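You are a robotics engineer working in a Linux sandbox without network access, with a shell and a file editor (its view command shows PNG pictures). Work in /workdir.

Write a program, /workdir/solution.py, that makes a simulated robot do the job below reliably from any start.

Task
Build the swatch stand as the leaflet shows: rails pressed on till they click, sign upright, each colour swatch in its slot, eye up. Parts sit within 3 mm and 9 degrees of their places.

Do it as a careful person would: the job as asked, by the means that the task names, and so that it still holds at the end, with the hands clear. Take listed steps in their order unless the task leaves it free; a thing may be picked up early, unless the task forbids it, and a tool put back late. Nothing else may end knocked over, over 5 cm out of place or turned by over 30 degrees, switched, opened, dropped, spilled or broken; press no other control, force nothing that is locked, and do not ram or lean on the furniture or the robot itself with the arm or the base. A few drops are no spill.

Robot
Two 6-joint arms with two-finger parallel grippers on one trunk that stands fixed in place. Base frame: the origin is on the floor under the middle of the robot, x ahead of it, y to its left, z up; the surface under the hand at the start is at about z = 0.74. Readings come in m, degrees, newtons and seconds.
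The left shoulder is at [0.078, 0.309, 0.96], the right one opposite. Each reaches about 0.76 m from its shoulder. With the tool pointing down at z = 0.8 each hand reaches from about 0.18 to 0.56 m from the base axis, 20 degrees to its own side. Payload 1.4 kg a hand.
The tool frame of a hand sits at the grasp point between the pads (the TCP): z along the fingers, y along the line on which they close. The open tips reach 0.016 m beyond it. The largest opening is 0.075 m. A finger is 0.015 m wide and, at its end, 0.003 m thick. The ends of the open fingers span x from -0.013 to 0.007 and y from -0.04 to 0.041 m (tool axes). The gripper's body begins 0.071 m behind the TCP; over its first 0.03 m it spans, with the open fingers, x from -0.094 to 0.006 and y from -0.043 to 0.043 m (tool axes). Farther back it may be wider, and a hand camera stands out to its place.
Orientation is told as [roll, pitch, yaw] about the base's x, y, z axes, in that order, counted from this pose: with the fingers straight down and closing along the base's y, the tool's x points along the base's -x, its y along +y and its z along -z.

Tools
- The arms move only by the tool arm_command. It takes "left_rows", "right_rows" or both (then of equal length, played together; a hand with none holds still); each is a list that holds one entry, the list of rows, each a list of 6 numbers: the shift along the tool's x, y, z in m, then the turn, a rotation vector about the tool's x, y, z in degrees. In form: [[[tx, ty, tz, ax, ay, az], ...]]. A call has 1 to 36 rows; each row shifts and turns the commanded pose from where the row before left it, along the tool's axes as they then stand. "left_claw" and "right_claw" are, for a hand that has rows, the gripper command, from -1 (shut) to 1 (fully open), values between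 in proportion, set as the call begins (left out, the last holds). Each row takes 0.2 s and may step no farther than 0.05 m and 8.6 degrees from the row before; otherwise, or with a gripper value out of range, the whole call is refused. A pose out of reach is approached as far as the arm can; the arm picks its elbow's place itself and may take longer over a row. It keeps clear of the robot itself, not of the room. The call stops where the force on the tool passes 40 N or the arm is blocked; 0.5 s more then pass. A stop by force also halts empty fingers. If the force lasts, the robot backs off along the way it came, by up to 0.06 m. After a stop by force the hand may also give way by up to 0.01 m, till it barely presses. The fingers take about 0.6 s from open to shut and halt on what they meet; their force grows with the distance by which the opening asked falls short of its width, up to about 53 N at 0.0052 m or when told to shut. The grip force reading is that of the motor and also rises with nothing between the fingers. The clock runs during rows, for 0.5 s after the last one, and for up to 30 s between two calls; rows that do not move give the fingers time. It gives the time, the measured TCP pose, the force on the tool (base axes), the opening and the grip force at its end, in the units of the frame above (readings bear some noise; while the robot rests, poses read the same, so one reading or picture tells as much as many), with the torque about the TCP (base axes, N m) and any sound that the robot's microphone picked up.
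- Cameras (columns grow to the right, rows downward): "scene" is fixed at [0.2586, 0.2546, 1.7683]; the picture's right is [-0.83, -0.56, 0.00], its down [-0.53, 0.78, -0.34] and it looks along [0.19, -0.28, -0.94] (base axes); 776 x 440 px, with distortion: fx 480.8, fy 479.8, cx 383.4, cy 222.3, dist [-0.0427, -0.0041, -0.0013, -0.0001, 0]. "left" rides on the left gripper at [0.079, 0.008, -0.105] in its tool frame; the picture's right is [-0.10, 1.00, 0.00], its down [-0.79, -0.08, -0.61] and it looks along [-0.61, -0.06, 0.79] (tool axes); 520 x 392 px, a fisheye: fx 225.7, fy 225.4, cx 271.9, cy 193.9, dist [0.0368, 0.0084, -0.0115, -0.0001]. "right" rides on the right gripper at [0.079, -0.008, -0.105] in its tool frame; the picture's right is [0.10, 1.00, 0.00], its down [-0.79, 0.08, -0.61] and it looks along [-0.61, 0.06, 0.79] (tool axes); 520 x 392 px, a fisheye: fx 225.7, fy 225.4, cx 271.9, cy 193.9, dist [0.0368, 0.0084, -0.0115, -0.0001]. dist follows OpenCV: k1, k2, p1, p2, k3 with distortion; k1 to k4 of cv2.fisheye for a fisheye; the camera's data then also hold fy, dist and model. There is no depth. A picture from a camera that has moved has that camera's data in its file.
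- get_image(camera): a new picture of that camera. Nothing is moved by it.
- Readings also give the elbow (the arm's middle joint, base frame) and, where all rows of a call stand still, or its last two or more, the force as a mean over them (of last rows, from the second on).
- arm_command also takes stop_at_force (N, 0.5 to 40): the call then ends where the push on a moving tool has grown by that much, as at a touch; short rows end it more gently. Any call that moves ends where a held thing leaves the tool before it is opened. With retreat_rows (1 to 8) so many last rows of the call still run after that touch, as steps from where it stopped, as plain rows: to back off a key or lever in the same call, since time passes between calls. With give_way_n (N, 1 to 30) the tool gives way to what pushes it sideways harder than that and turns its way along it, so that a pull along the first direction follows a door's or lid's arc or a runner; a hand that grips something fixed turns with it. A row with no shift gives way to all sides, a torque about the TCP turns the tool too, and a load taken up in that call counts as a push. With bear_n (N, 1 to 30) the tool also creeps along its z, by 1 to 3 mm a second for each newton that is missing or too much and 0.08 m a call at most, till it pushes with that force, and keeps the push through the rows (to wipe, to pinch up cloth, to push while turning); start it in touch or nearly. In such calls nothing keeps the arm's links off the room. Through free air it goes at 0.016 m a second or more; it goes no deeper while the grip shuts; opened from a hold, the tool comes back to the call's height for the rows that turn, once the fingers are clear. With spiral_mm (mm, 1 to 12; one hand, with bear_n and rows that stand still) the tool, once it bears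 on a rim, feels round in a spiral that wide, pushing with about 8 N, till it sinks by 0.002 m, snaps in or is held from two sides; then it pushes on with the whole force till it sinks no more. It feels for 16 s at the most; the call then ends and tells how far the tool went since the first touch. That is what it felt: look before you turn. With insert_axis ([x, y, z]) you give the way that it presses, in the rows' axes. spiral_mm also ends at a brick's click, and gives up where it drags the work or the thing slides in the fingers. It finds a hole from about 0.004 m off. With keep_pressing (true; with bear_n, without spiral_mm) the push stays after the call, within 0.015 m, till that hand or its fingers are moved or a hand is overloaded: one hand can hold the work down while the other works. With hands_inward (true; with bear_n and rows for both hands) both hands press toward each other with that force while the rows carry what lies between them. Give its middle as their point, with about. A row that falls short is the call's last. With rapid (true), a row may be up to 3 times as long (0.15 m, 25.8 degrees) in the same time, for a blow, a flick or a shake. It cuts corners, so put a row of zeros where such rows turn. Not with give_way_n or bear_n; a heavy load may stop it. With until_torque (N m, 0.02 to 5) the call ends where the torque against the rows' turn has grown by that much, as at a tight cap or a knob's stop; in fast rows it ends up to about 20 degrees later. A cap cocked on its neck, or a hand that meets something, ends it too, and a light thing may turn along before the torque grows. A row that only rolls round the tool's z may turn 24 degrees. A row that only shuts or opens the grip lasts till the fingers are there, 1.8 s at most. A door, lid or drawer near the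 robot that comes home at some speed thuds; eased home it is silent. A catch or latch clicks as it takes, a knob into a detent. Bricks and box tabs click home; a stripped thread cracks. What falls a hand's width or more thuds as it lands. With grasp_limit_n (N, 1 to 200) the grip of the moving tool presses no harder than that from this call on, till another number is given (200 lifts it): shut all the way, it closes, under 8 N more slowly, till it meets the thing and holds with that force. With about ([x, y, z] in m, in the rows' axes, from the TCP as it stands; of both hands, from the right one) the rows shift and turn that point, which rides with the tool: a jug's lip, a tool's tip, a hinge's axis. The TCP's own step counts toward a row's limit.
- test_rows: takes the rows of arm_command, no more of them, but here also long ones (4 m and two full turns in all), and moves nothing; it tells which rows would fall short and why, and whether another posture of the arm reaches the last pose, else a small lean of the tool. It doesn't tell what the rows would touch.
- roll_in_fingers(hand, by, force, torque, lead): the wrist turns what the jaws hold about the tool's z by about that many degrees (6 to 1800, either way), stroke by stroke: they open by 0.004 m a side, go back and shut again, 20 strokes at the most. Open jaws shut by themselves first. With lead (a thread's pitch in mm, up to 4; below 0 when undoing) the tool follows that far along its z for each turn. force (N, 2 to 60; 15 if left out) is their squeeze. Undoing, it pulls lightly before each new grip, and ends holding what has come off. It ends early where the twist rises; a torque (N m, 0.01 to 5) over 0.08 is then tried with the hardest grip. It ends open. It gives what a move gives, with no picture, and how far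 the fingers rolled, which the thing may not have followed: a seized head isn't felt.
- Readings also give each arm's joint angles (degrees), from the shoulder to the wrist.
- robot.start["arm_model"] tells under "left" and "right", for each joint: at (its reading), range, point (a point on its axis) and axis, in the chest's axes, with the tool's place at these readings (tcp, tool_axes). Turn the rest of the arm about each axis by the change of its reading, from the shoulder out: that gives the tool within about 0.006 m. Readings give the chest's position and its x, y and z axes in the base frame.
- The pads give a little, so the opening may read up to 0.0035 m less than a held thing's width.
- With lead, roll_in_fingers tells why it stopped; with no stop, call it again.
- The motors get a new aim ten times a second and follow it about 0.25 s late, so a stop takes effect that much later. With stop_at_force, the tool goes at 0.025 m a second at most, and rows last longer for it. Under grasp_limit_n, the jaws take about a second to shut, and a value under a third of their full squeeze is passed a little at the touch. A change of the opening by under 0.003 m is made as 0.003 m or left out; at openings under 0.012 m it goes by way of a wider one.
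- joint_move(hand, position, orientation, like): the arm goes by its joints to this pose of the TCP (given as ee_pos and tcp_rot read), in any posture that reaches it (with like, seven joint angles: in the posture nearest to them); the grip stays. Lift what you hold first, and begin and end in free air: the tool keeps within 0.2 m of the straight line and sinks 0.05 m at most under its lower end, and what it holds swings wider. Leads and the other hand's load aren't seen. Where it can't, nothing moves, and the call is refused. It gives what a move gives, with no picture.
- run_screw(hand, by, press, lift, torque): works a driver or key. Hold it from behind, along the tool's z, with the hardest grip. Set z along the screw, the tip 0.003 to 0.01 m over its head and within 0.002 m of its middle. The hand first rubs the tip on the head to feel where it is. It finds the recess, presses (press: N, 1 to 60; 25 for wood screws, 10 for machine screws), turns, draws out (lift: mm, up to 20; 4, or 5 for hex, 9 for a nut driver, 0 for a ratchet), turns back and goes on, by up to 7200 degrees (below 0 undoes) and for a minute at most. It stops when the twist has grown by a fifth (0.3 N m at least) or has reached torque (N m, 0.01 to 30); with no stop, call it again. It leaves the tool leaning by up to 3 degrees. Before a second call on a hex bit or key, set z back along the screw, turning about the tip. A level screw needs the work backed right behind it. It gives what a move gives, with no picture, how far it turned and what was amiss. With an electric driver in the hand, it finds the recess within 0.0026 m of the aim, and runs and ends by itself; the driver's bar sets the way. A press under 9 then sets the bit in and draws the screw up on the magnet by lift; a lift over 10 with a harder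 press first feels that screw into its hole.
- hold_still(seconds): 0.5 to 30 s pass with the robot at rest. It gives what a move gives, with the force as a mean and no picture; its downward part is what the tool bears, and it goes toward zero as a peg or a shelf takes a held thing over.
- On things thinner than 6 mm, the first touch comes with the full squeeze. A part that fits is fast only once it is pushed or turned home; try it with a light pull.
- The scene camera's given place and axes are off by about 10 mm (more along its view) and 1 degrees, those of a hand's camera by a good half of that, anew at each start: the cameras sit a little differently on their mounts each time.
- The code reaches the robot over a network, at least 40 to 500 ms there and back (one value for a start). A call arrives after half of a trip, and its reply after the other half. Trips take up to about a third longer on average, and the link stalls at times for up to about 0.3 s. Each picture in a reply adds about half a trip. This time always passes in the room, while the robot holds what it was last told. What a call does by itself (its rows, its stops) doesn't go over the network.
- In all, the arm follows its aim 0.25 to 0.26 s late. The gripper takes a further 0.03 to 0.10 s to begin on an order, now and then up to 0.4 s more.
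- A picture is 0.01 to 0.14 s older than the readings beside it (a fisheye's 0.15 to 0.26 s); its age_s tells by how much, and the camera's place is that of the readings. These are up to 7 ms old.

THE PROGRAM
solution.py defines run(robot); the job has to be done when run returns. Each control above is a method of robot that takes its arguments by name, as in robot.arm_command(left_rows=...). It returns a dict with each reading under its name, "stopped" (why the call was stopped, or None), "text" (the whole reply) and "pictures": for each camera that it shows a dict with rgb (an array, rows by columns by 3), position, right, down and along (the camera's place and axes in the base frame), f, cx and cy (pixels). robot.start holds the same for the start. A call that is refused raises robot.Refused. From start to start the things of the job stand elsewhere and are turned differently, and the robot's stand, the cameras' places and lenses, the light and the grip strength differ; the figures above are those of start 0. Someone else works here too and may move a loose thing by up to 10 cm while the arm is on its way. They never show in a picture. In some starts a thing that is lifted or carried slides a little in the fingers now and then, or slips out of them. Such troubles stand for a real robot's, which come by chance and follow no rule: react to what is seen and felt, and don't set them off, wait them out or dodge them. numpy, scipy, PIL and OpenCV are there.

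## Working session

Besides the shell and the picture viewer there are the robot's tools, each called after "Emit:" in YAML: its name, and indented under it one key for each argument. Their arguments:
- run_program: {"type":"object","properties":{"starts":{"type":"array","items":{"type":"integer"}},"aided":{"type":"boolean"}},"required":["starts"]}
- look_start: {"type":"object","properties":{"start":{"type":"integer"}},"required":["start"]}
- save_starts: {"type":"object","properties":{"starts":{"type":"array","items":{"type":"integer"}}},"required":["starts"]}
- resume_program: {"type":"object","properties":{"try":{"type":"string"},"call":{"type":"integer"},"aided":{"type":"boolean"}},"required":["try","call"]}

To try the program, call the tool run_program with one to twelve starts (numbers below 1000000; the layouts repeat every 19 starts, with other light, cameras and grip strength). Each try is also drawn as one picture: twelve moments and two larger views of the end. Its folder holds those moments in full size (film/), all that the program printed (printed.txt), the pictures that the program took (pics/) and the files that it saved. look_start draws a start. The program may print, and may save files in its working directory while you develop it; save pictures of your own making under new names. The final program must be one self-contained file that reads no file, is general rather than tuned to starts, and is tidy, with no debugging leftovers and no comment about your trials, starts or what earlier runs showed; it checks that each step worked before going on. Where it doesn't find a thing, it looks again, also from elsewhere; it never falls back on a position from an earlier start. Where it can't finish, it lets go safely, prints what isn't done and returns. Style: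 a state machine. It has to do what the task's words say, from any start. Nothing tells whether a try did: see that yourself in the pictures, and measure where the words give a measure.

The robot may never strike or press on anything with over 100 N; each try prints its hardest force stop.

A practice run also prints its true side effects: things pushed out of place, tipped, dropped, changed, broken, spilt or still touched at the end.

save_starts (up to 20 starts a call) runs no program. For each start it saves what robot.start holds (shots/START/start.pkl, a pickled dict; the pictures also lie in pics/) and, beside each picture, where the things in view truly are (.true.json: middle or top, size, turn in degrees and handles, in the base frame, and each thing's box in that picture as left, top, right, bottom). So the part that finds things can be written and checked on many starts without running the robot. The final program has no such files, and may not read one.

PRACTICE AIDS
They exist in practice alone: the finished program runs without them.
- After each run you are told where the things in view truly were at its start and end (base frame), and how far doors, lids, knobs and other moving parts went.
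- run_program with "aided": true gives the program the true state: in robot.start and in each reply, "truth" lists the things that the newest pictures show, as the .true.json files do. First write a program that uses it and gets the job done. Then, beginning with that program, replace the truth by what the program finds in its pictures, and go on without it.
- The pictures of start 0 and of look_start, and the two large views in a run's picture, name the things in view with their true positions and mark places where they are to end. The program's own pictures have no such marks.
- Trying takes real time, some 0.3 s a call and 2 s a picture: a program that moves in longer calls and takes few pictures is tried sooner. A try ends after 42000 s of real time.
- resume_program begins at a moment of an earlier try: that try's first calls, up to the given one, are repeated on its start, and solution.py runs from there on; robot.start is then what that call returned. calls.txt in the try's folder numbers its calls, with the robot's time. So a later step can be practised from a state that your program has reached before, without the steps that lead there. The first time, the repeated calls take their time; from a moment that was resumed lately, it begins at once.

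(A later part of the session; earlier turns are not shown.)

```bash
cd /workdir; cat src/c_job.py
```

```text
from b_rig import *

# ---------------------------------------------------------------- the job

LEAN = 20
WORK_PLACE, WORK_YAW = np.array([345, -5, TABLE_Z]), 180
FALLEN = spread((5, 5, 5), (4, 3, 3))
IN_SLOT = spread((0.5, 0.3, 0.2), (2.5, 0.5, 1))
IN_TRAY = IN_SLOT[[1, 0, 2, 4, 3, 5]]
IN_JAWS = spread((1.0, 0.15, 1.0), (0.5, 1.0, 0.5))
SLID = spread((0.5, 0.05, 0.5), (0.1, 0.5, 0.1))
CLICKED = spread(0.3, (0.5, 0.1, 0.1))
LET_GO = spread((0.6, 0.4, 3), (3, 1, 1))
HAND_OVER_X, HAND_OVER_Z = 420, 900
FEELING_SPOTS = ((0, 0), (0, 2), (0, -2), (2.5, -1), (2.5, 1.5), (-2.5, 1), (-2.5, -1.5), (0, -4), (0, 4))
COLOUR_NAMES = [name for row in ROWS.values() for name in row]
SIGN_TILT = 4
PATIENCE = 8


def resting_poses(part, centre, yaws):
    """A part standing and lying on either side, for each yaw."""
    rests = [np.eye(4)] + [pose((0, side * part.height / 2, part.width / 2), rx(90 * side)) for side in (-1, 1)]
    return [[pose(centre, rz(yaw)) @ rest for yaw in yaws] for rest in rests]


def rolled(part, T):
    """The poses that a part takes as it rolls about its length."""
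    level = Rotation.align_vectors([T[:3, 0], UP], [(1, 0, 0), UP], [np.inf, 1])[0].as_matrix()
    middle = part.height / 2 * UP
    return [pose(apply(T, middle), level @ rx(angle)) @ pose(-middle) for angle in range(0, 360, 30)]


def standing(part):
    return part.T[2, 2] > 0.7


def rest_frame(part, up=UP):
    """A frame (in the part's axes) under the middle of the face that is down, and the part's width and height there."""
    size, local = (part.high[0] - part.low[0])[:3], up @ part.T[:3, :3]
    k = np.argmax(np.abs(local) * (part.kind == "swatch", 1, 1))
    z = np.sign(local[k]) * np.eye(3)[k]
    x = np.eye(3)[2 if part.kind == "swatch" and k < 2 else 0]
    y = np.cross(z, x)
    return pose(part.height / 2 * UP - size[k] / 2 * z, np.array([x, y, z]).T), size @ np.abs(y), size[k]


def side_room(points, bodies):
    """Least level distance from the points to anything that rises above them."""
    least = 25.0
    for body in bodies:
        out = body.outside(points)
        gaps = np.linalg.norm(np.maximum(out[..., :2], 0), axis=2) + np.minimum(out[..., :2].max(2), 0)
        least = min(least, np.where(out[..., 2] < 0, gaps, least).min())
    return least


class Grasp:
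    """A tool pose T in a part's axes, with the way back from it and the width that the jaws will meet."""

    def __init__(self, arm, part, T, back, width, poor):
        self.arm, self.part, self.T, self.back, self.width, self.poor = arm, part, T, back, width, poor
        self.opening = self.cost = None

    def before(self, step):
        return self.part.T @ shifted(self.T, self.back * step)


class Job(Rig):
    """The state machine: each state is a method that returns the next one, or raises Trouble."""

    def __init__(self, robot):
        super().__init__(robot)
        self.plinth, self.sign = make_plinth(self.belief), make_sign(self.belief)
        self.trays = {arm: make_tray(self.belief) for arm in self.arms}
        self.rails = {name: make_rail(self.belief, name) for name in ("low", "middle", "high")}
        self.swatches = [make_swatch(self.belief) for _ in COLOUR_NAMES]
        self.views, self.todo, self.done, self.lost, self.left_out = {}, [], [], [], []
        self.arm, self.troubles, self.slides, self.placing, self.homes = None, 0, 0, False, {}

    # ------------------------------------------------------------ finding things

    def park(self, arm):
        place = tool_pose((330, 340 * arm.side, 930 + 60 * (arm.held is self.sign)), 0, 10)
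        if distance(arm.T, place)[0] > 25:
            self.travel(arm, place)

    def view_from(self, arm, T):
        """Takes a free hand to a viewpoint if that is within reach and clear. Returns whether it did."""
        if arm.held or arm.room(T) < 2 or clearance(apply(T, gripper_points(75)), self.obstacles(arm)) < 12:
            return False
        self.park(self.other(arm))
        self.travel(arm, T, 75)
        return True

    def middle(self):
        return np.mean([tray.T[1, 3] for tray in self.trays.values()])

    def calibrate(self):
        """Finds how each camera sits on its hand from pictures of the fingers."""
        for arm in self.arms:
            self.move(arm, tool_pose((310, 330 * arm.side, 900), 0, 0), opening=75)
            for opening in (75, 30):
                self.grip(arm, opening)
                view = self.look(arm)
                fit(view, [arm], lambda: Marks.on_fingers(view), 0.4)
        return self.find_trays

    def find_trays(self):
        for arm, tray in self.trays.items():
            if tray not in self.scene:
                self.find_tray(arm, tray)
        leaflet = make_leaflet(self.belief)
        leaflet.mean = pose(np.mean([tray.T[:3, 3] for tray in self.trays.values()], 0))
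        self.unseen.append(leaflet)
        return self.find_parts

    def find_tray(self, arm, tray):
        """Finds a tray and the colours of its swatches, and keeps three pictures of it."""
        for x, y, yaw in ((430, 300, 0), (400, 240, 15), (400, 370, -15), (470, 300, 0)):
            self.move(arm, tool_pose((x, y * arm.side, 970), yaw * arm.side, 15), opening=75)
            view = self.look(arm)
            poses = [pose((545, 305 * arm.side, TABLE_Z), rz(turn)) for turn in range(-15, 16, 3)]
            if hunt([view], tray, [], poses, grid(140, 180, 5, 5), 0.85, bonus=swatch_contrast):
                break
        else:
            raise Trouble(f"the {arm.name} tray is not to be seen")
        swatches = [swatch for swatch in self.swatches if not swatch.parent][:len(TRAY_PLACES)]
        for swatch, place in zip(swatches, TRAY_PLACES):
            swatch.put(tray, pose((*place, TRAY_FLOOR), rz(-90)), IN_TRAY)
            tray.hole(*place, STRIP_TOP, 2.6, 15.8, chamfer=0)
        self.scene += [tray, *swatches]
        self.views[tray] = [view]
        self.name_swatches()
        self.see(view, tray, *swatches)
        self.store(view, tray)
        for side in (1, -1):
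            self.move(arm, self.within_reach(arm, tool_pose(apply(tray.T, (-45, 10 * side, 150)), 70 * side, 10)))
            view = self.look(arm)
            if self.see(view, tray, *swatches):
                self.views[tray].append(self.store(view, tray))
        self.name_swatches()
        self.move(arm, tool_pose((330, 340 * arm.side, 930), 0, 10))

    def name_swatches(self):
        found = [swatch for swatch in self.swatches if swatch.parent]
        colours = [swatch_colour(self.views[swatch.parent], swatch) for swatch in found]
        for swatch, name in zip(found, name_colours(colours, COLOUR_NAMES)):
            swatch.name, swatch.colour[:] = name + " swatch", COLOURS[name]
        self.note([s.name[:5] for s in found], np.array(colours[-6:]).round().tolist())

    def find_parts(self):
        """Finds the sign and the rails in the pictures of the trays."""
        def stand_sign(tray):
            self.sign.put(tray, pose((SIGN_STRIP_X, 0, TRAY_FLOOR), rz(-90)), IN_TRAY)
            return sum(Marks.on_bodies(view, [self.sign], self.scene + [self.sign]).score() for view in self.views[tray])

        self.note("sign", [stand_sign(t) for t in self.trays.values()])
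        tray = max(self.trays.values(), key=stand_sign)
        stand_sign(tray)
        tray.box((SIGN_STRIP_X - 7, -95, TRAY_FLOOR), (SIGN_STRIP_X + 7, 95, STRIP_TOP), "tray")
        self.scene.append(self.sign)
        start, sightings = self.belief.save(), []
        for rail, (tray, views) in product(self.rails.values(), self.views.items()):
            for poses in resting_poses(rail, apply(tray.T, (55, 0, TRAY_FLOOR)), yaw_of(tray.T) + np.arange(-114, -65, 6)):
                if hunt(views, rail, self.scene, poses, grid(65, 36, 4, 6, tray.T[:3, :3]), 0.33, tries=3, bonus=apart_from(self.scene, rail)):
                    evidence = sum(Marks.on_bodies(view, [rail], self.scene + [rail]).evidence() for view in views)
                    sightings.append((evidence, rail, views, rail.T))
                self.belief.restore(start)
        self.note([(round(e), r.name[0], T[:3, 3].round().tolist()) for e, r, _, T in sightings])
        for _, rail, views, T in sorted(sightings, key=lambda sighting: -sighting[0]):
            if rail not in self.scene and choose(views, rail, self.scene, [T], ON_LEVEL, 0.25, apart_from(self.scene, rail)):
                self.scene.append(rail)
        self.lost = [rail for rail in self.rails.values() if rail not in self.scene]
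        for rail in self.lost:
            rail.mean = pose((500, self.middle(), TABLE_Z))
        self.views = {}
        return self.read_leaflet

    def read_leaflet(self):
        """Gives each part its seat and puts the parts in the leaflet's order."""
        for row, rail in self.rails.items():
            rail.holder, rail.seat = self.plinth, pose((0, RAIL_Y[row], RAIL_Z))
        named = {swatch.name: swatch for swatch in self.swatches}
        self.todo = list(self.rails.values())
        for row, names in ROWS.items():
            for name, x in zip(names, SLOT_X):
                swatch = named[name + " swatch"]
                swatch.holder, swatch.seat = self.rails[row], pose((x, 0, RAIL_HEIGHT[row] - SLOT_DEPTH))
                self.todo.append(swatch)
        self.sign.holder, self.sign.seat = self.plinth, pose((0, RIDGE_Y, RIDGE_TOP - RIDGE_DEPTH))
        self.todo.append(self.sign)
        return self.find_plinth

    def find_plinth(self):
        self.plinth.mean = pose((470, self.middle(), TABLE_Z))
        for arm in self.arms:
            self.move(arm, tool_pose((460, self.middle() + 70 * arm.side, 950), -25 * arm.side, 25))
            view = self.look(arm)
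            self.see(view, *family(self.trays[arm], self.scene))
            poses = [self.plinth.T @ pose(rotation=rz(yaw)) for yaw in range(0, 360, 6)]
            if self.plinth in self.scene:
                self.keep_track(view, [self.plinth])
            elif hunt([view], self.plinth, self.scene, poses, grid(170, 130, 8, 8), 0.55, blur=3):
                self.scene.append(self.plinth)
            self.park(arm)
        if self.plinth not in self.scene:
            self.lost.insert(0, self.plinth)
        return self.search

    def look_around(self, place, thing):
        """Pictures of a place from up to three sides, each tied to the things that are known there."""
        views, known = [], [body for body in self.scene if body not in family(thing, self.scene)]
        for arm in sorted(self.arms, key=lambda arm: np.linalg.norm(arm.base - place)):
            bearing = np.degrees(np.arctan2(*(place - arm.base)[1::-1])) + 7 * self.troubles - 15
            for turn in (0, 60, -60):
                if len(views) < 3 and self.view_from(arm, self.within_reach(arm, looking_at(place, bearing + turn, 20, 290))):
                    view = self.look(arm)
                    for holder in (body for body in (*self.trays.values(), self.plinth) if body in known):
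                        self.see(view, *family(holder, known))
                    views.append(self.store(view))
        return views

    def search(self):
        """Finds whatever is lost: first around where it was, then all over the table."""
        while self.lost:
            thing = self.lost[0]
            last = np.r_[thing.T[:2, 3], TABLE_Z]
            others = [np.array([x, self.middle() + y, TABLE_Z]) for x in (330, 540) for y in (-300, 0, 300)]
            for place in [last] + sorted(others, key=lambda place: np.linalg.norm(place - last)):
                if self.locate(thing, place, self.look_around(place, thing)):
                    break
            else:
                if thing.kind in ("swatch", "sign"):
                    return self.give_up
                raise Trouble(f"the {thing.name} is not to be seen")
            self.scene += [thing] * (thing not in self.scene)
            self.lost.remove(thing)
        return self.draw_plinth

    def locate(self, thing, place, views):
        """Looks for a thing in pictures of a place. Returns whether it was found."""
        if not views:
            return False
        if thing.kind in ("plinth", "tray"):
            turns = range(0, 360, 6) if thing is self.plinth else range(-24, 25, 4)
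            poses = [pose(place, rz(yaw_of(thing.T) + turn)) for turn in turns]
            score = hunt(views, thing, self.scene, poses, grid(140, 140, 7, 7), 0.5, blur=3)
        else:
            silhouette = Silhouette(views, thing, [body for body in self.scene if body is not thing])
            shifts = np.vstack([grid(144, 144, 8, 8) + height * UP for height in (3, 17, 35)])
            poses = resting_poses(thing, place, range(0, 360 if thing is self.sign else 180, 9))
            guesses = silhouette.guesses(sum(poses, []), shifts)
            self.info = [(T, silhouette.cover(apply(T, silhouette.points), 1) / 2) for T in guesses]
            if thing.kind == "rail":
                guesses = [T for guess in guesses for T in rolled(thing, guess)]
            score = choose(views, thing, self.scene, [thing.T, thing.holder.T @ thing.seat, *guesses], FALLEN, 0.55, silhouette.bonus)
        self.note("located", thing.name, score, thing.T[:3, 3], yaw_of(thing.T), thing.T[:3, 2])
        return score > 0

    def observe(self, arm, part):
        """Takes a picture, fits the things near the hand and then the part. Returns how well that fits."""
        view = self.look(arm)
        needed = self.plinth if part.parent in self.arms and part is self.arm.held and self.placing else part.parent
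        for holder in (*self.trays.values(), self.plinth):
            bodies = [body for body in family(holder, self.scene) if body is not part]
            if needed in bodies:
                self.keep_track(view, bodies)
            elif holder is not part and np.linalg.norm((holder.T - arm.T)[:2, 3]) < 200:
                self.see(view, *bodies, need=0.55)
        if part.parent in self.arms:
            edge_on = part.parent is arm and part.kind != "rail"
            return self.follow(view, [part], [k * SLID for k in ((0,) if edge_on else (1, 5, 14))], TIPS)
        if part.parent:
            return self.see(view, *family(part, self.scene))
        self.keep_track(view, family(part, self.scene))

    # ------------------------------------------------------------ setting the plinth

    def work_room(self, T):
        """The least margin with which both hands reach the seats of a plinth that stands at T."""
        places = [(x, RAIL_Y[row], RAIL_Z + RAIL_HEIGHT[row] + 90) for row in ("low", "high") for x in SLOT_X[::3]]
        places += [(8, RAIL_Y[row], RAIL_Z + 4) for row in self.rails if self.rails[row] in self.todo]
        return min(arm.room(T @ tips_at(place, 180, LEAN)) for place in places for arm in self.arms)

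    def work_pose(self):
        """Where the plinth is best worked on: between the trays, its front to the left."""
        rim = np.array([(x, y, 6) for x in np.linspace(-210, 105, 22) for y in np.linspace(-92, 92, 13)])
< truncated lines 289-471 >
...ore(0), 1.5, 2)

    def shut(self, grasp):
        self.grip(grasp.arm, 0)
        if not grasp.width - 3 < grasp.arm.opening < grasp.width + 6:
            self.grip(grasp.arm, grasp.opening)
            raise Trouble(f"the {grasp.part.name} is not between the fingers", grasp.part)

    def take(self, grasp):
        """Shuts the jaws, which sets the part's faces along their own."""
        arm, part = grasp.arm, grasp.part
        self.shut(grasp)
        T = inv(arm.T) @ part.T
        face = T[:3, np.abs(T[1, :3]).argmax()]
        turn = Rotation.align_vectors([(0, 1, 0)], [face * np.sign(face[1])])[0].as_matrix()
        T = shifted(pose(rotation=turn) @ shifted(T, -TIPS), TIPS)
        T[1, 3] -= apply(T, (0, 0, part.height / 2))[1]
        part.put(arm, T, IN_JAWS)
        arm.held, arm.grip_width = part, grasp.width

    def let_go(self, arm, holder, sigma):
        part, arm.held = arm.held, None
        part.put(holder, inv(holder.T) @ part.T if holder else part.T, sigma)
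        self.grip(arm, min(arm.grip_width + 14, 75))

    def pick(self):
        part = self.todo[0]
        in_tray = part.parent in self.trays.values()
        grasp = self.plan_grasp(part, 8 if in_tray else np.inf)
        if not grasp and in_tray:
            return self.draw_tray
        if not grasp:
            raise Trouble("there is no way to take the " + part.name, part)
        self.note("grasp", part.name, grasp.cost, grasp.arm.name, grasp.opening, np.round(self.info, 1))
        arm = self.arm = grasp.arm
        self.park(self.other(arm))
        self.close_in(grasp)
        self.take(grasp)
        if part.kind == "rail" and self.at_seat(part):
            return self.press
        if grasp.poor:
            return self.pull_free
        start = arm.T
        self.move(arm, shifted(start, 18 * UP), pace=6, free=False, rest=0)
        self.move(arm, self.within_reach(arm, shifted(start, 65 * UP)), rest=1)
        return self.next_part

    def pull_free(self):
        """Slides a rail that is hemmed in to where the fingers have room beside it."""
        arm, part = self.arm, self.arm.held
        held, start, things = part.mean, part.T, self.obstacles(arm)
        foot = apply(start @ rest_frame(part)[0], [(x, y * rest_frame(part)[1], 5) for x in np.linspace(-99, 99, 23) for y in (-0.5, 0.5)])
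        least, shift, part.parent = np.inf, np.zeros(3), None
        for step in sorted(grid(20, 30, 20, 10, rz(yaw_of(start))), key=np.linalg.norm)[1:]:
            if arm.room(shifted(arm.T, step)) > 2 and min(side_room(foot + step * share, things) for share in (0.5, 1)) > 2:
                part.mean = shifted(start, step)
                grasp = self.plan_grasp(part, least - 1)
                if grasp:
                    least, shift = grasp.cost, step
        part.parent, part.mean = arm, held
        self.note("pull", shift, least)
        self.move(arm, shifted(arm.T, shift), pace=6, free=False)
        self.let_go(arm, None, ON_LEVEL)
        self.move(arm, self.within_reach(arm, shifted(arm.T, 50 * UP)))
        self.observe(arm, part)
        return self.pick

    def hand_over(self):
        """Turns a part that lay on its side halfway up and lets the other hand take it from its own side."""
        giver, taker, part = self.arm, self.other(self.arm), self.arm.held
        stage = pose((HAND_OVER_X, 0, HAND_OVER_Z), rx(45 * giver.side))
        rest, width, height = rest_frame(part, -giver.side * giver.T[:3, 1] if part.kind == "rail" else part.T[:3, 2])
        place = min((stage @ pose(rotation=rz(yaw)) @ inv(rest) for yaw in (0, 180)), key=lambda T: (T @ inv(part.mean))[2, 2])
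        spot = (-8, 0, max(height - 20, 3)) if part.kind == "rail" else (0, 0, height - 14)
        grasp = Grasp(taker, part, inv(place) @ stage @ tips_at(spot, 0, LEAN), rest[:3, 2], width, False)
        grasp.opening = width + 20
        self.travel(giver, place @ inv(part.mean))
        self.observe(giver, part)
        if part.kind == "rail":
            self.travel(taker, self.within_reach(taker, grasp.before(70)), grasp.opening)
            if self.turn_over(self.look(taker), part, 12):
                raise Trouble(f"the {part.name} is the other way up")
        self.close_in(grasp, 70)
        self.take(grasp)
        giver.held = None
        self.grip(giver, min(giver.grip_width + 24, 75))
        self.move(giver, giver.T @ pose((0, 0, -40)), giver.T @ pose((0, 0, -90)), pace=15)
        self.park(giver)
        self.observe(taker, part)
        return self.next_part

    def put_on_table(self, arm):
        """Sets what a hand holds down on a free place."""
        part = arm.held
        rest = rest_frame(part, -arm.T[:3, 2])[0]
        points, things = self.outline(arm, 60), self.obstacles(arm)
        poses = [pose((x, y * arm.side, TABLE_Z), rz(yaw)) @ inv(rest) @ inv(part.mean)
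                 for x, y, yaw in product((310, 270), (290, 350, 230, 410), (90, -90, 0, 180))]
        T = max(poses, key=lambda T: min(arm.room(T), clearance(apply(shifted(T, 25 * UP), points), things),
                                         side_room(apply(T @ part.mean, part.points), things), 15))
        self.park(self.other(arm))
        self.travel(arm, shifted(T, 50 * UP))
        self.move(arm, shifted(T, -2 * UP), pace=6, free=False)
        part.mean = inv(arm.T) @ T @ part.mean
        self.let_go(arm, None, ON_LEVEL)
        self.move(arm, shifted(arm.T, 60 * UP))
        return part

    def set_down(self):
        """Lays down a part that has to be taken another way."""
        self.observe(self.arm, self.put_on_table(self.arm))
        return self.next_part

    # ------------------------------------------------------------ placing parts

    def over_seat(self, part, height):
        """The tool pose that holds a part this far above its seat."""
        return part.holder.T @ shifted(part.seat, height * UP) @ inv(part.mean)

    def offset(self, part):
        """Shift (mm) and turn (degrees) of a part from its seat, in its holder's axes."""
        T = inv(part.holder.T) @ part.T
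        step = difference(part.seat, T @ pose(rotation=rz(180 * (T[0, 0] < 0 and part is not self.sign))))
        return np.r_[step[:3], np.degrees(step[3:])]

    def at_seat(self, part):
        return np.all(np.abs(self.offset(part)) < ((3, 3, 7, 8, 4, 3) if part.kind == "rail" else (2.5, 2.5, 4, 8.5, 5, 5)))

    def carry(self):
        """Brings a part over its seat, while the other hand watches how it sits in the fingers."""
        arm, part, self.placing = self.arm, self.arm.held, True
        if part is not self.sign and self.over_seat(part, 0)[0, 0] > 0:
            part.mean = part.mean @ pose(rotation=rz(180))
        watcher = self.other(arm)
        self.travel(arm, self.within_reach(arm, self.over_seat(part, part.depth + 55)))
        self.watch(watcher, apply(part.T, (0, 0, 20)))
        seen = self.observe(watcher, part)
        self.observe(arm, part)
        self.move(arm, self.over_seat(part, part.depth + 15))
        seen += self.observe(watcher, part)
        self.observe(arm, part)
        if not seen and self.troubles < 2:
            raise Trouble(f"the {part.name} is not to be seen in the fingers")
        return self.lead_in if part is self.sign else self.insert

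    def lead_in(self):
        """Dips one corner of the sign into the ridge, slides it to the slot's end and brings the other corner down."""
        arm, sign = self.arm, self.sign
        corner = np.array([sign.high[0, 0], 0, 0])

        def tipped(inset, aside, height, tilt=SIGN_TILT):
            return self.plinth.T @ sign.seat @ pose(corner + (-inset, aside, height), ry(tilt)) @ pose(-corner) @ inv(sign.mean)

        def corner_heights():
            self.observe(self.other(arm), sign)
            self.note("corners", self.offset(sign), apply(inv(self.plinth.T @ sign.seat) @ sign.T, corner))
            return apply(inv(self.plinth.T @ sign.seat) @ sign.T, [corner, -corner])[:, 2]

        for aside in -arm.side * np.array([0.7, 0.7, 2.5, -1.5]):
            self.move(arm, tipped(5, aside, sign.depth + 4), pace=6)
            self.observe(arm, sign)
            corner_heights()
            self.settle(arm, tipped(5, aside, sign.depth + 4), 0.8, 2)
            self.move(arm, tipped(5, aside, sign.depth - 7), pace=2, free=False)
            if corner_heights()[0] < sign.depth - 3.5:
                break
        else:
            raise Trouble("the sign's corner does not find the slot")
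        self.move(arm, tipped(-2, 0, sign.depth - 7), tipped(-2, 0, 3, 0), tipped(0, 0, 0, 0), pace=2, free=False)
        if corner_heights().max() > 5:
            raise Trouble("the sign does not go in")
        return self.release

    def insert(self):
        arm, part = self.arm, self.arm.held
        self.move(arm, self.over_seat(part, part.depth + 4))
        self.observe(arm, part)
        self.note("off", self.offset(part))
        self.settle(arm, self.over_seat(part, part.depth + 4), 1.2, 2)
        if distance(arm.T, self.over_seat(part, part.depth + 4))[0] > 6:
            raise Trouble(f"the {part.name} cannot be brought over its seat")
        self.move(arm, self.over_seat(part, 0), pace=3, free=False)
        self.note("in", self.offset(part))
        return self.feel

    def feel(self):
        """Circles and twists a part that stands on the rim, at one spot after the other, till it sinks in."""
        arm, part = self.arm, self.arm.held
        rim, spots = self.offset(part)[2], list(FEELING_SPOTS)
        while (here := self.offset(part))[2] > part.depth - (3 if part.kind == "rail" else 5.5):
            if not spots:
                raise Trouble(f"the {part.name} does not go in")
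            spot = spots.pop(0)
            middle = np.r_[here[:2] if here[2] < min(rim - 0.8, part.depth - 2) else spot, min(here[2], part.depth)]
            way = [pose(middle + 2 * rz(angle)[:, 1], rz(2 * np.sin(np.radians(1.5 * angle)))) for angle in range(0, 481, 30)]
            self.move(arm, *[part.holder.T @ part.seat @ T @ inv(part.mean) for T in (*way, pose(middle))], load=4.5)
            self.note("felt", spot, self.offset(part))
        return self.press if part.kind == "rail" else self.release

    def press(self):
        for force in (29, 37):
            if not self.clicks:
                self.push(self.arm, [*np.linspace(5, force, 7), force, force, force / 2, 2])
        if not self.clicks:
            raise Trouble(f"the {self.arm.held.name} does not click")
        return self.release

    def release(self):
        arm, part = self.arm, self.arm.held
        self.plinth.loosen(PUSHED)
        self.move(arm, shifted(arm.T, -self.offset(part)[2] * UP), free=False)
        self.note("let go", self.offset(part))
        self.let_go(arm, part.holder, IN_SLOT)
        part.put(part.holder, part.seat, CLICKED if part.kind == "rail" else LET_GO)
        self.move(arm, shifted(arm.T, 45 * UP), pace=15)
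        return self.check

    def in_place(self, part):
        """Looks at a part from the stand's front, and from elsewhere as long as it is not seen in its place."""
        def seen_by(arm):
            part.put(part.holder, part.seat, LET_GO)
            seen = self.observe(arm, part)
            self.note("left", seen, self.offset(part))
            return seen and self.at_seat(part)

        left, right = self.arms
        top = apply(part.holder.T @ part.seat, (part.height - 5) * UP)
        self.watch(left, top)
        return seen_by(left) or any(self.view_from(arm, looking_at(top, yaw, 25, 190)) and seen_by(arm)
                                    for arm, yaw in ((left, -85), (left, -50), (right, 70), (left, -115)))

    def check(self):
        """A rail has shown by its click that it is home; anything else has to be seen in its place."""
        part = self.todo[0]
        if part.kind == "rail":
            self.plinth.bars.append((shifted(part.seat, max(part.height - 16, 4) * UP), part.width))
        elif not self.in_place(part):
            raise Trouble(f"the {part.name} is not in its place", part)
        self.done.append(self.todo.pop(0))
        self.troubles = self.clicks = 0
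        return self.next_part

    # ------------------------------------------------------------ ending and recovering

    def inspect(self):
        """Looks at every loose part of the finished stand once more."""
        self.park(self.arms[1])
        for part in sorted((part for part in self.done if part.kind != "rail"), key=lambda part: part.seat[0, 3]):
            if not self.in_place(part):
                self.done.remove(part)
                self.todo.append(part)
                raise Trouble(f"the {part.name} has left its place", part)
        return self.finish

    def finish(self):
        for arm in self.arms:
            self.park(arm)

    def give_up(self):
        """Lets go safely, and goes on with the other parts unless they depend on this one."""
        for arm in self.arms:
            if arm.held:
                self.put_on_table(arm)
        if not self.todo or self.todo[0].kind == "rail":
            return self.finish
        self.left_out.append(self.todo.pop(0))
        self.lost = [thing for thing in self.lost if thing not in self.left_out]
        self.troubles = 0
        return self.search

    def back_off(self):
        """Gets both hands clear; what they hold stays in them. After repeated trouble the arms are trusted less."""
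        for arm in sorted(self.arms, key=lambda arm: bool(arm.held)):
            if self.troubles > 1:
                self.belief.fade(arm.block[:12], 0.9, np.r_[OFFSET_SIGMA, SAG_SIGMA])
            if arm.held:
                self.move(arm, self.within_reach(arm, shifted(arm.T, 50 * UP)), pace=15)
            elif clearance(apply(arm.T, gripper_points(round(arm.opening))), self.scene) < 20:
                self.move(arm, self.within_reach(arm, shifted(arm.T, -50 * arm.T[:3, 2])), pace=15)
            self.park(arm)
        if self.troubles > PATIENCE:
            return self.give_up
        return self.search if self.todo or self.done else self.find_trays

    def step(self, state):
        return state()

    def run(self, state=None):
        state = state or self.calibrate
        while state:
            try:
                state = self.step(state)
            except (Trouble, self.robot.Refused) as trouble:
                self.note("TROUBLE", trouble)
                self.troubles += 1
                lost = getattr(trouble, "lost", None)
                if lost and lost.parent not in self.arms and lost not in self.lost:
                    self.lost.append(lost)
                state = self.back_off if self.troubles <= PATIENCE + 3 else None
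        if self.left_out or self.todo or not self.done:
            print("Not done:", ", ".join(part.name for part in self.left_out + self.todo) or "everything")
```

```bash
cd /workdir; sed -n 285,475p src/c_job.py
```

```text
    def work_pose(self):
        """Where the plinth is best worked on: between the trays, its front to the left."""
        rim = np.array([(x, y, 6) for x in np.linspace(-210, 105, 22) for y in np.linspace(-92, 92, 13)])
        things = [body for body in self.scene if not body.parent and body is not self.plinth]
        poses = [pose(WORK_PLACE + step, rz(WORK_YAW)) for step in sorted(grid(20, 100, 10, 10), key=np.linalg.norm)]
        return max(poses, key=lambda T: min(self.work_room(T), 20) + 5 * min(side_room(apply(T, rim), things), 10))

    def plinth_way(self, goal):
        start = self.plinth.T
        if abs(wrap(WORK_YAW - yaw_of(start))) < 15 and start[0, 3] < goal[0, 3] + 30:
            return between(start, goal, 10, 3)
        open_place = pose((WORK_PLACE[0] + 20, self.middle(), TABLE_Z), start[:3, :3])
        turned = pose(open_place[:3, 3], goal[:3, :3])
        return between(start, open_place, 10, 5) + between(open_place, turned, 10, 5) + between(turned, goal, 10, 5)

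    def plan_slide(self, body, way):
        """A hold on one of its bars that takes a body far along its way, and how far."""
        plans, free = [], [arm for arm in self.arms if not arm.held]
        for arm, (bar, width), x, yaw, lean, tilt in product(free, body.bars, (0, -35, 35, -70, 70, -88, 88), (0, 180), (LEAN, 5, 35), range(-24, 25, 8)):
            grasp = Grasp(arm, body, bar @ tips_at((x, 0, 0.2 * abs(tilt)), yaw, lean, tilt), UP, width, False)
            room = min(arm.room(grasp.before(0)), arm.room(grasp.before(30)))
            if room > 5:
                steps = next((k for k, T in enumerate(way) if arm.room(T @ grasp.T) < 8 or tilt and T[0, 3] < WORK_PLACE[0] + 90), len(way))
                worth = min(steps, 25) + 0.3 * steps + 5 * (steps == len(way)) - abs(tilt) - abs(x) / 20 - abs(lean - LEAN) / 10 + min(room, 20) / 10
                plans.append((worth, steps, grasp))
        for _, steps, grasp in sorted(plans, key=lambda plan: -plan[0]):
            grasp.opening = grasp.width + 22
            points = gripper_points(grasp.opening)
            if steps and min(clearance(apply(grasp.before(step), points), self.obstacles(grasp.arm)) for step in (0, 25)) > 0:
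                return grasp, steps
        raise Trouble(f"there is no way to slide the {body.name}", body)

    def slide(self, body, way):
        """Slides the plinth or a tray over the table, as far along a way as one hold allows."""
        grasp, steps = self.plan_slide(body, way)
        self.note("plan", body.name, grasp.arm.name, steps, len(way), grasp.T[:3, 3], grasp.T[:3, 2], way[-1][:2, 3])
        arm, across = grasp.arm, unit(grasp.T[:3, 1] * (1, 1, 0))
        self.park(self.other(arm))
        self.close_in(grasp, 85)
        self.shut(grasp)
        held = inv(body.T) @ arm.T
        held = shifted(held, across * (across @ (grasp.T - held)[:3, 3]))
        self.move(arm, *[shifted(T @ held, UP) for T in way[:steps]], pace=15, free=False)
        at = arm.T @ inv(held)
        body.put(None, pose((*at[:2, 3], TABLE_Z), rz(yaw_of(at))), ON_LEVEL)
        self.grip(arm, grasp.opening)
        self.move(arm, self.within_reach(arm, shifted(arm.T, 60 * UP)))
        self.observe(arm, body)

    def draw_plinth(self):
        """Slides and turns the plinth until both hands can work on it."""
        goal, turn = self.work_pose(), abs(wrap(WORK_YAW - yaw_of(self.plinth.T)))
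        self.note("room", self.work_room(goal), self.work_room(self.plinth.T), turn)
        if turn < 8 and self.work_room(self.plinth.T) > min(self.work_room(goal) - 8, 15) - 2 * self.slides:
            return self.next_part
        self.count_slide()
        self.slide(self.plinth, self.plinth_way(goal))
        for arm in self.arms:
            self.park(arm)
        return self.draw_plinth

    def count_slide(self):
        self.slides += 1
        if self.slides > 16:
            raise Trouble("sliding does not bring things within reach")

    def draw_tray(self):
        """Slides a tray nearer, until the next part can be drawn straight up out of its slot."""
        part = self.todo[0]
        tray, start = part.parent, part.parent.mean
        rim = np.array([(x, y, 6) for x in np.linspace(-127, 127, 13) for y in (-135, 135)])
        for length, bearing in product(range(10, 200, 10), (0, -15, 15, -30, 30)):
            step = -rz(bearing)[:, 0]
            tray.mean = shifted(start, length * step)
            if side_room(apply(tray.T, rim), [self.plinth]) > 0 and self.plan_grasp(part, 1.5 + length / 50):
                break
        else:
            tray.mean = start
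            raise Trouble("there is no way to take the " + part.name, part)
        tray.mean = start
        self.homes.setdefault(tray, start)
        self.count_slide()
        self.slide(tray, between(start, shifted(start, (length + 10) * step), 10, 3))
        return self.pick

    def return_trays(self):
        """Slides the trays that were drawn nearer back to where they stood."""
        for tray, home in self.homes.items():
            if distance(tray.T, home)[0] > 20:
                self.count_slide()
                self.slide(tray, between(tray.T, home, 10, 3))
                return self.return_trays
        return self.inspect

    # ------------------------------------------------------------ taking parts

    def next_part(self):
        if not self.todo:
            return self.return_trays
        part, self.placing = self.todo[0], False
        if part.parent not in self.arms:
            if part.kind != "rail" and self.at_seat(part):
                return self.check
            return self.pick if standing(part) else self.read_part
        self.arm = part.parent
        if part.mean[2, 2] < -0.7:
            return self.carry
        return self.hand_over if self.rights(self.arm, part, inv(part.mean)) else self.set_down

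    def read_part(self):
        """Looks at a part that lies to see which way its slots or its eye point."""
        part = self.todo[0]
        middle = apply(part.T, part.height / 2 * UP)
        for turn, reach, side, arm in product((0, 25, -25, 50, -50), (190, 230), (90, -90), self.arms):
            if self.view_from(arm, looking_at(middle, yaw_of(part.T) + side + turn, 25, reach)):
                self.observe(arm, part)
                self.turn_over(self.look(arm), part, 0.1)
                break
        return self.pick

    def grasps(self, part):
        """Ways to take a part from above, cheapest first: cost, place, bite, yaw, lean and tilt."""
        deepest = min(max(rest_frame(part)[2] - 3, 4), dict(rail=22, swatch=14, sign=16)[part.kind])
        if part.kind == "rail":
            spots = (0, 30, 60) if standing(part) else (55, 70, 85)
            places = {side * x: (x - spots[0]) / 10 for x in spots for side in (-1, 1)}
        else:
            places = {0: 0} if standing(part) else {-12: 0, -18: 1, -5: 2}
        tilts = (-3, 0, 3) if part.parent else range(-34, 35, 2)
        return sorted((places[x] + abs(tilt) / 2 + abs(lean - LEAN) / 8 + 12 * (deepest / bite - 1), x, bite, yaw, lean, tilt)
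                      for x, bite, yaw, lean, tilt in product(places, np.linspace(deepest, 3, 11), (0, 180), (LEAN, 5, -10), tilts))

    @staticmethod
    def rights(arm, part, T):
        """Whether handing a part over from a grasp leaves it more upright in the other hand."""
        if part.kind == "rail":
            return T[0, 3] * T[0, 0] < 0 and T[2, 1] * arm.side < 0.5
        return T[2, 0] > 0.7 and T[2, 3] < part.height / 2

    def serves(self, grasp):
        """Whether a grasp suits what comes after it."""
        arm, part, T = grasp.arm, grasp.part, grasp.T
        if not standing(part):
            return self.rights(arm, part, T)
        if grasp.poor:
            return part.kind == "rail"
        if part is not self.sign and T[0, 0] < 0:
            T = pose(rotation=rz(180)) @ T
        return T[0, 0] > 0 and arm.room(part.holder.T @ part.seat @ self.upright(T)) > 0

    @staticmethod
    def upright(T):
        """A grasp as it is once the jaws have set the part's faces along their own."""
        return tips_at(apply(T, TIPS), 180, -np.degrees(np.arcsin(T[2, 0])))

    def plan_grasp(self, part, least=np.inf):
        """The cheapest grasp of a part that is within reach and clear of its neighbours, if there is one."""
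        rest, width, height = rest_frame(part)
        best, things = None, self.scene + self.unseen
        for (cost, x, bite, yaw, lean, tilt), arm in product(self.grasps(part), self.arms):
            if cost >= least:
                break
            grasp = Grasp(arm, part, rest @ tips_at((x, 0, height - bite - width / 2 * abs(rx(tilt)[2, 1])), yaw, lean, tilt),
                          rest[:3, :3] @ rz(yaw) @ rx(tilt) @ UP, width, bite < min(7, height - 1) or abs(x) > 30 and standing(part))
            way = [grasp.before(step) for step in (0, 10, 25)]
            if min(arm.room(way[0]), arm.room(way[2])) < 3 or not self.serves(grasp):
                continue
            for opening in np.minimum(width + np.array([16, 10, 24]), 75):
                gap = min(clearance(apply(T, gripper_points(opening)), things) for T in way)
                total = cost + 4 * max(0, 2.5 - gap) ** 2 + 0.2 * max(0, 6 - gap) + max(0, 3 - arm.room(way[0]) / 10)
                if gap > 0 and total < least:
                    best, least, grasp.opening, grasp.cost = grasp, total, opening, total
                    self.info = (x, bite, yaw, lean, tilt, gap)
        return best

    def close_in(self, grasp, far=60):
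        """Brings the open jaws around a part, guided by pictures."""
        arm, part = grasp.arm, grasp.part
        self.travel(arm, self.within_reach(arm, grasp.before(far)), grasp.opening)
        for step, within in ((25, 2.5), (0, 1.5), (None, None)):
            self.observe(arm, part)
            if step == 0:
                self.settle(arm, grasp.before(25), 2.5, 1)
            if step is not None:
                self.move(arm, grasp.before(step), pace=10 + step)
        self.settle(arm, grasp.before(0), 1.5, 2)

    def shut(self, grasp):
        self.grip(grasp.arm, 0)
        if not grasp.width - 3 < grasp.arm.opening < grasp.width + 6:
```

```bash
cd /workdir; cat src/b_rig.py
```

```text
from a_base import *

# ---------------------------------------------------------------- moving and looking

TIPS = np.array([3.0, 0.0, 14.0])
STILL = [0.0] * 6
DRAG = 0.15
EASE = np.array([1, 2, 3, 2, 1]) / 9
PUSHED = spread((1.5, 1.5, 0), (0, 0, 0.6))
STORED = spread(2, 0.5)


class Trouble(Exception):
    """A step did not come out as it should; a thing may be lost and have to be found anew."""

    def __init__(self, message, lost=None):
        super().__init__(message)
        self.lost = lost


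def between(A, B, step, turn):
    """Poses on the straight way from A to B, the last one being B."""
    shift, angle = distance(A, B)
    count = int(max(1, np.ceil(shift / step), np.ceil(angle / turn)))
    return [nudged(A, difference(A, B) * k / count) for k in range(1, count + 1)]


def eased(poses):
    """The same way in steps that grow at its start and shrink at its end, so that the soft joints do not swing."""
    shares = np.cumsum(np.convolve(np.ones(len(poses) - 1), EASE))
    steps = np.minimum(shares.astype(int), len(poses) - 2)
    return [nudged(poses[k], difference(poses[k], poses[k + 1]) * (share - k)) for k, share in zip(steps, shares)]


def row_between(A, B):
    step = inv(A) @ B
    return [*map(float, step[:3, 3] / 1000), *map(float, Rotation.from_matrix(step[:3, :3]).as_rotvec(degrees=True))]


def tips_at(position, yaw=0, lean=0, tilt=0):
    """The tool pose that puts the middle of the fingertips at a place."""
    return tool_pose(position, yaw, lean, tilt) @ pose(-TIPS)


def looking_at(target, yaw, lean=25, reach=200):
    """The tool pose whose camera sees a place well clear of the fingers."""
    return tool_pose(target, yaw, lean) @ pose((0.31 * reach - 79, 0, 105 - 0.95 * reach))


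@cache
def gripper_points(opening):
    """Points on the fingers, the gripper's body and its camera, in the tool's axes."""
    points = []
    for z in np.r_[15, 12:-61:-4]:
        rear, front = np.interp(-z, (-15, 24, 60), (-1.5, -38, -72)), np.interp(-z, (-15, -12), (3, 7.4))
        thick = np.interp(-z, (-15, 14, 52, 60), (2.5, 7.6, 23.4, 26))
        points += [(x, side * (opening / 2 + y), z) for x in np.linspace(rear, front, int((front - rear) / 4) + 2)
                   for y in (0, thick) for side in (-1, 1)]
    points += product(np.linspace(-94, 7, 9), np.linspace(-45, 45, 9), (-66,))
    points += product(np.linspace(55, 100, 4), (-25, 0, 25), (-85,))
    return np.array(points)


def clearance(points, bodies):
    """Least distance from the points to the table and to the boxes of the bodies (below 0: inside)."""
    least = points[:, 2].min() - TABLE_Z
    for body in bodies:
        local = apply(inv(body.T), points)
        near = (np.maximum(body.low.min(0)[:3] - local, local - body.high.max(0)[:3]) < 25).all(1)
        if near.any():
            out = body.outside(points[near])
            least = min(least, (np.linalg.norm(np.maximum(out, 0), axis=2) + np.minimum(out.max(2), 0)).min())
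    return least


class Rig:
    """The robot's two arms and cameras, and the things that have been found so far."""

    def __init__(self, robot):
        self.robot, self.belief, self.scene, self.unseen = robot, Belief(), [], []
        self.arms = [Arm(name, self.belief, robot.start) for name in ("left", "right")]
        self.stations = [Frame(self.belief) for _ in range(6)]
        self.reply, self.clicks, self.hands_gap = robot.start, 0, 185

    def note(self, *words):
        pass

    def other(self, arm):
        return self.arms[1 - self.arms.index(arm)]

    def play(self, arm, commands, opening=None, rest=3, **options):
        """Runs an arm through commanded poses. Returns whether it got to the last one."""
        if opening is not None:
            options[arm.name + "_claw"] = float(np.clip(opening / 37.5 - 1, -1, 1))
        poses = [arm.command]
        for T in commands:
            poses += between(poses[-1], T, 48, 8.4)
        poses += [poses[-1]] * rest
        for first in range(0, len(poses) - 1, 36):
            some = poses[first:first + 37]
            rows = [STILL if A is B else row_between(A, B) for A, B in zip(some, some[1:])]
            self.reply = self.robot.arm_command(**{arm.name + "_rows": [rows]}, **options)
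            arrived = self.take_reply(arm, some)
            if not arrived:
                break
        if arm.held and opening is None and arm.opening < arm.grip_width / 2:
            part, arm.held = arm.held, None
            part.put(None, part.T, np.zeros(6))
            raise Trouble(f"the {part.name} slipped out of the fingers", part)
        if "meet the other arm" in self.reply["text"]:
            self.hands_gap += 15
            raise Trouble("the arms are in each other's way")
        return arrived

    def take_reply(self, arm, poses):
        """Notes the readings, any click, and the pose that the arm is now commanded to."""
        for each in self.arms:
            each.read(self.reply)
        self.clicks += bool(re.search("heard:.*(snap|click)", self.reply["text"]))
        short = re.search(r"out of reach.*?row (\d+).*?short by ([\d.]+) m and ([\d.]+)", self.reply["text"])
        if self.reply["stopped"]:
            arm.command, arm.heading = arm.reading, np.zeros(6)
        elif short:
            A, B = poses[int(short[1]) - 1], poses[int(short[1])]
            shift, angle = distance(A, B)
            missing = (1000 * float(short[2]) + 5 * float(short[3])) / (shift + 5 * angle + 1e-6)
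            arm.command, arm.astray = nudged(A, difference(A, B) * max(0, 1 - missing)), True
        else:
            arm.command = poses[-1]
        return not (self.reply["stopped"] or short)

    def move(self, arm, *targets, pace=30, free=True, load=0, **options):
        """Takes the true tool through the targets on straight lines, leading each joint by its friction.
        With a load (N), the held part bears down and is dragged along."""
        poses, commands, start = [arm.T], [], arm.joints
        for T in targets:
            poses += between(poses[-1], T, pace, pace / 5)
        joints = start
        for before, T in zip(poses, poses[1:]):
            goal = arm.aim(T)
            arm.heading = np.where(np.abs(goal - joints) > 0.04, np.sign(goal - joints), arm.heading)
            lead = arm.heading * (arm.friction + BACKLASH) + arm.slack
            if load:
                lead += arm.wind_up(load * (DRAG * unit((T - before)[:3, 3] + 1e-9) - UP), arm.held.T[:3, 3])
            commands.append(arm.commanded(goal + lead))
            start, joints = joints, goal
        arrived = self.play(arm, eased([arm.command, *commands]), **options)
        if arrived and free and not load and not arm.astray:
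            arm.learn_lag(arm.joints - start)
        return arrived

    def push(self, arm, forces):
        """Presses the fingertips straight down with each force (N) in turn."""
        commands = [arm.commanded(arm.joints + arm.wind_up(-force * UP, apply(arm.T, TIPS))) for force in forces]
        self.play(arm, [shifted(T, (max(0, 2 - frame_room(T)), 0, 0)) for T in commands])
        arm.heading = np.zeros(6)

    def outline(self, arm, opening):
        """Points on a gripper and on what it holds, in the tool's axes."""
        load = [apply(arm.held.mean, arm.held.points[::6])] if arm.held else []
        return np.vstack([gripper_points(round(opening)), *load])

    def obstacles(self, arm):
        return [body for body in self.scene + self.unseen if body is not arm.held]

    def travel(self, arm, goal, opening=None):
        """Goes to a pose by the joints, as far over and in front of the things on the table as needed."""
        points, things, plans = self.outline(arm, max(opening or 0, arm.opening)), self.obstacles(arm), []
        start = arm.T
        enough = min(20, *(clearance(apply(T, points), things) - 2 for T in (start, goal)))
        for rise, back in sorted(product((0, 30, 60, 100), (0, 50, 100, 160)), key=sum):
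            top = max(start[2, 3], goal[2, 3]) + rise
            stops = [shifted(T, (-np.clip(T[0, 3] - 380, 0, back), 0, top - T[2, 3])) for T in (start, goal)] if rise + back else []
            if any(arm.room(T) < 1 for T in stops):
                continue
            joints = [arm.inverse(T)[0] for T in (start, *stops, goal)]
            way = [arm.chain(q)[0] for a, b in zip(joints, joints[1:])
                   for q in np.linspace(a, b, int(np.abs(b - a).max() / 4) + 2)[1:]][:-1] + [goal]
            plans.append((min(min(clearance(apply(T, points), things), 20 + frame_room(T)) for T in way), way))
            if plans[-1][0] >= enough:
                break
        self.move(arm, *max(plans, key=lambda plan: plan[0])[1], pace=45, opening=opening)
        if self.reply["stopped"] or distance(arm.T, goal)[0] > 40:
            raise Trouble("the arm was stopped on its way")
        if arm.astray:
            self.recommand(arm)

    def recommand(self, arm):
        """Gives an arm its commanded pose outright, which is only roughly known once a row has fallen short."""
        angles = Rotation.from_matrix(arm.command[:3, :3] @ TOOL_DOWN).as_euler("xyz", degrees=True)
        arm.astray = False
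        self.reply = self.robot.joint_move(hand=arm.name, position=(arm.command[:3, 3] / 1000).tolist(),
                                           orientation=angles.tolist(), like=list(self.reply[arm.name + "_joint angles"]))
        self.take_reply(arm, [arm.command] * 2)

    def within_reach(self, arm, T):
        """The pose, drawn back toward the shoulder until it is well within reach."""
        for _ in range(40):
            if min(arm.inverse(T)[1], arm.inverse(arm.chain(arm.aim(T))[0])[1]) >= 2 and arm.aim(T)[2] >= 40:
                break
            T = shifted(T, 4 * unit((arm.base - T[:3, 3]) * (1, 1, 0)))
        return T

    def watch(self, arm, target):
        """Brings a hand's camera to its own side of a place, out of the other hand's way."""
        T = tool_pose(target + (-80, 205 * arm.side, 85), -25 * arm.side, 25) @ pose((-79, 0, 105))
        gap = arm.side * (arm.chain(arm.aim(T))[0] - self.other(arm).reading)[1, 3]
        T = shifted(T, (0, arm.side * max(0, self.hands_gap - gap), 0))
        if distance(arm.T, T)[0] > 25 or arm.side * (T - arm.T)[1, 3] > 8:
            self.travel(arm, T, 0)

    def settle(self, arm, T, within=1.0, tries=3):
        """Repeats a move until the readings are at its goal."""
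        for _ in range(tries):
            shift, angle = distance(arm.T, T)
            if shift < within and angle < within / 2:
                return
            self.move(arm, T)

    def grip(self, arm, opening, **options):
        self.play(arm, [], opening, rest=1, **options)

    def look(self, arm):
        """A picture taken once the arm has come to rest."""
        for _ in range(3):
            time.sleep(0.3)
            picture = self.robot.get_image(camera=arm.name)["pictures"][arm.name]
            if distance(camera_pose(picture), arm.reading @ arm.mount)[0] < 2.5:
                break
            self.play(arm, [])
        view, other = View(arm, picture, self.scene), self.other(arm)
        if np.linalg.norm((other.T - arm.T)[:3, 3]) < 300:
            points = gripper_points(round(other.opening))
            _, y, z = points.T
            for piece in (z < -55, (z > -61) & (y <= 0), (z > -61) & (y >= 0)):
                view.hide(apply(other.T, points[piece]))
        view.take_tints([body for body in self.scene if body.kind == "swatch"], self.scene)
        return view

    def store(self, view, parent=None):
        """Keeps a picture usable after the hand has moved on, by giving its camera a frame of its own."""
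        station = self.stations.pop(0)
        station.put(parent, inv(parent.T) @ view.camera.T if parent else view.camera.T, STORED)
        view.camera = station
        self.stations.append(station)
        return view

    def see(self, view, *bodies, need=0.4):
        """Fits bodies to a view. Returns the agreement, or 0 if it is less than needed."""
        score = fit(view, bodies, lambda: Marks.on_bodies(view, bodies, self.scene), need)
        return score * (score >= need)

    def follow(self, view, bodies, sigmas, pivot=None):
        """Like see, but while the fit is poor allows for ever wider motions of the first body."""
        start, before, best, result = self.belief.save(), bodies[0].mean, 0.0, None
        for sigma in sigmas:
            bodies[0].loosen(sigma, pivot)
            score = self.see(view, *bodies)
            shift, angle = distance(before, bodies[0].mean)
            if score > max(best + 0.06, 0.35 + (shift + angle) / 80):
                best, result = score, self.belief.save()
            self.belief.restore(start)
            if best > 0.72:
                break
        self.belief.restore(result or start)
        return best

    def turn_over(self, view, part, margin):
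        """Fits a part to a view as it is and turned over about its middle, which leaves its outline much the same.
        Keeps the way that explains more edges, and returns whether that is the turned one."""
        start, results, middle = self.belief.save(), [], part.height / 2 * UP
        for turn, doubt in ((np.eye(3), 0), (rx(180), margin)):
            part.mean = part.mean @ pose(middle, turn) @ pose(-middle)
            part.loosen(spread(1, 1))
            if self.see(view, part, need=0.5):
                results.append((Marks.on_bodies(view, [part], self.scene).evidence() - doubt, bool(doubt), self.belief.save()))
            self.belief.restore(start)
        self.note("turn", [r[:2] for r in results])
        _, turned, result = max(results, key=lambda result: result[0], default=(0, False, start))
        self.belief.restore(result)
        return turned

    def keep_track(self, view, bodies):
        """Fits something that stands free, with what sits in it, to a view. While the fit is poor, allows that it
        was pushed, that the arm is off, and that it stands elsewhere. Raises Trouble if it does, or is not found."""
        body, start, before = bodies[0], self.belief.save(), bodies[0].T
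        best, result = 0.0, None
        for doubt in (None, "pushed", "arm", "moved"):
            body.loosen(PUSHED * (doubt == "pushed"))
            self.belief.loosen(view.arm.block[12:], 6 * PLAY_SIGMA * (doubt == "arm"))
            if doubt == "moved":
                poses = [pose(before[:3, 3], rz(turn) @ before[:3, :3]) for turn in range(-24, 25, 4)]
                hunt([view], body, self.scene, poses, grid(110, 110, 5, 5), 0.5)
            else:
                self.see(view, *bodies, need=0.05)
            marks = Marks.on_bodies(view, bodies, self.scene)
            evidence = marks.evidence()
            if evidence > max(1.07 * best + 5, 0.12 * len(marks)):
                best, result = evidence, self.belief.save()
                self.note("track", doubt, evidence, len(marks)) if doubt else None
            self.belief.restore(start)
            if result and marks.score() > {None: 0.72, "pushed": 0.55}.get(doubt, 1):
                break
        if not result:
            raise Trouble(f"the {body.name} is not where it was", body)
        self.belief.restore(result)
        if np.any(np.greater(distance(before, body.T), (15, 6))):
            raise Trouble(f"the {body.name} has moved")
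```

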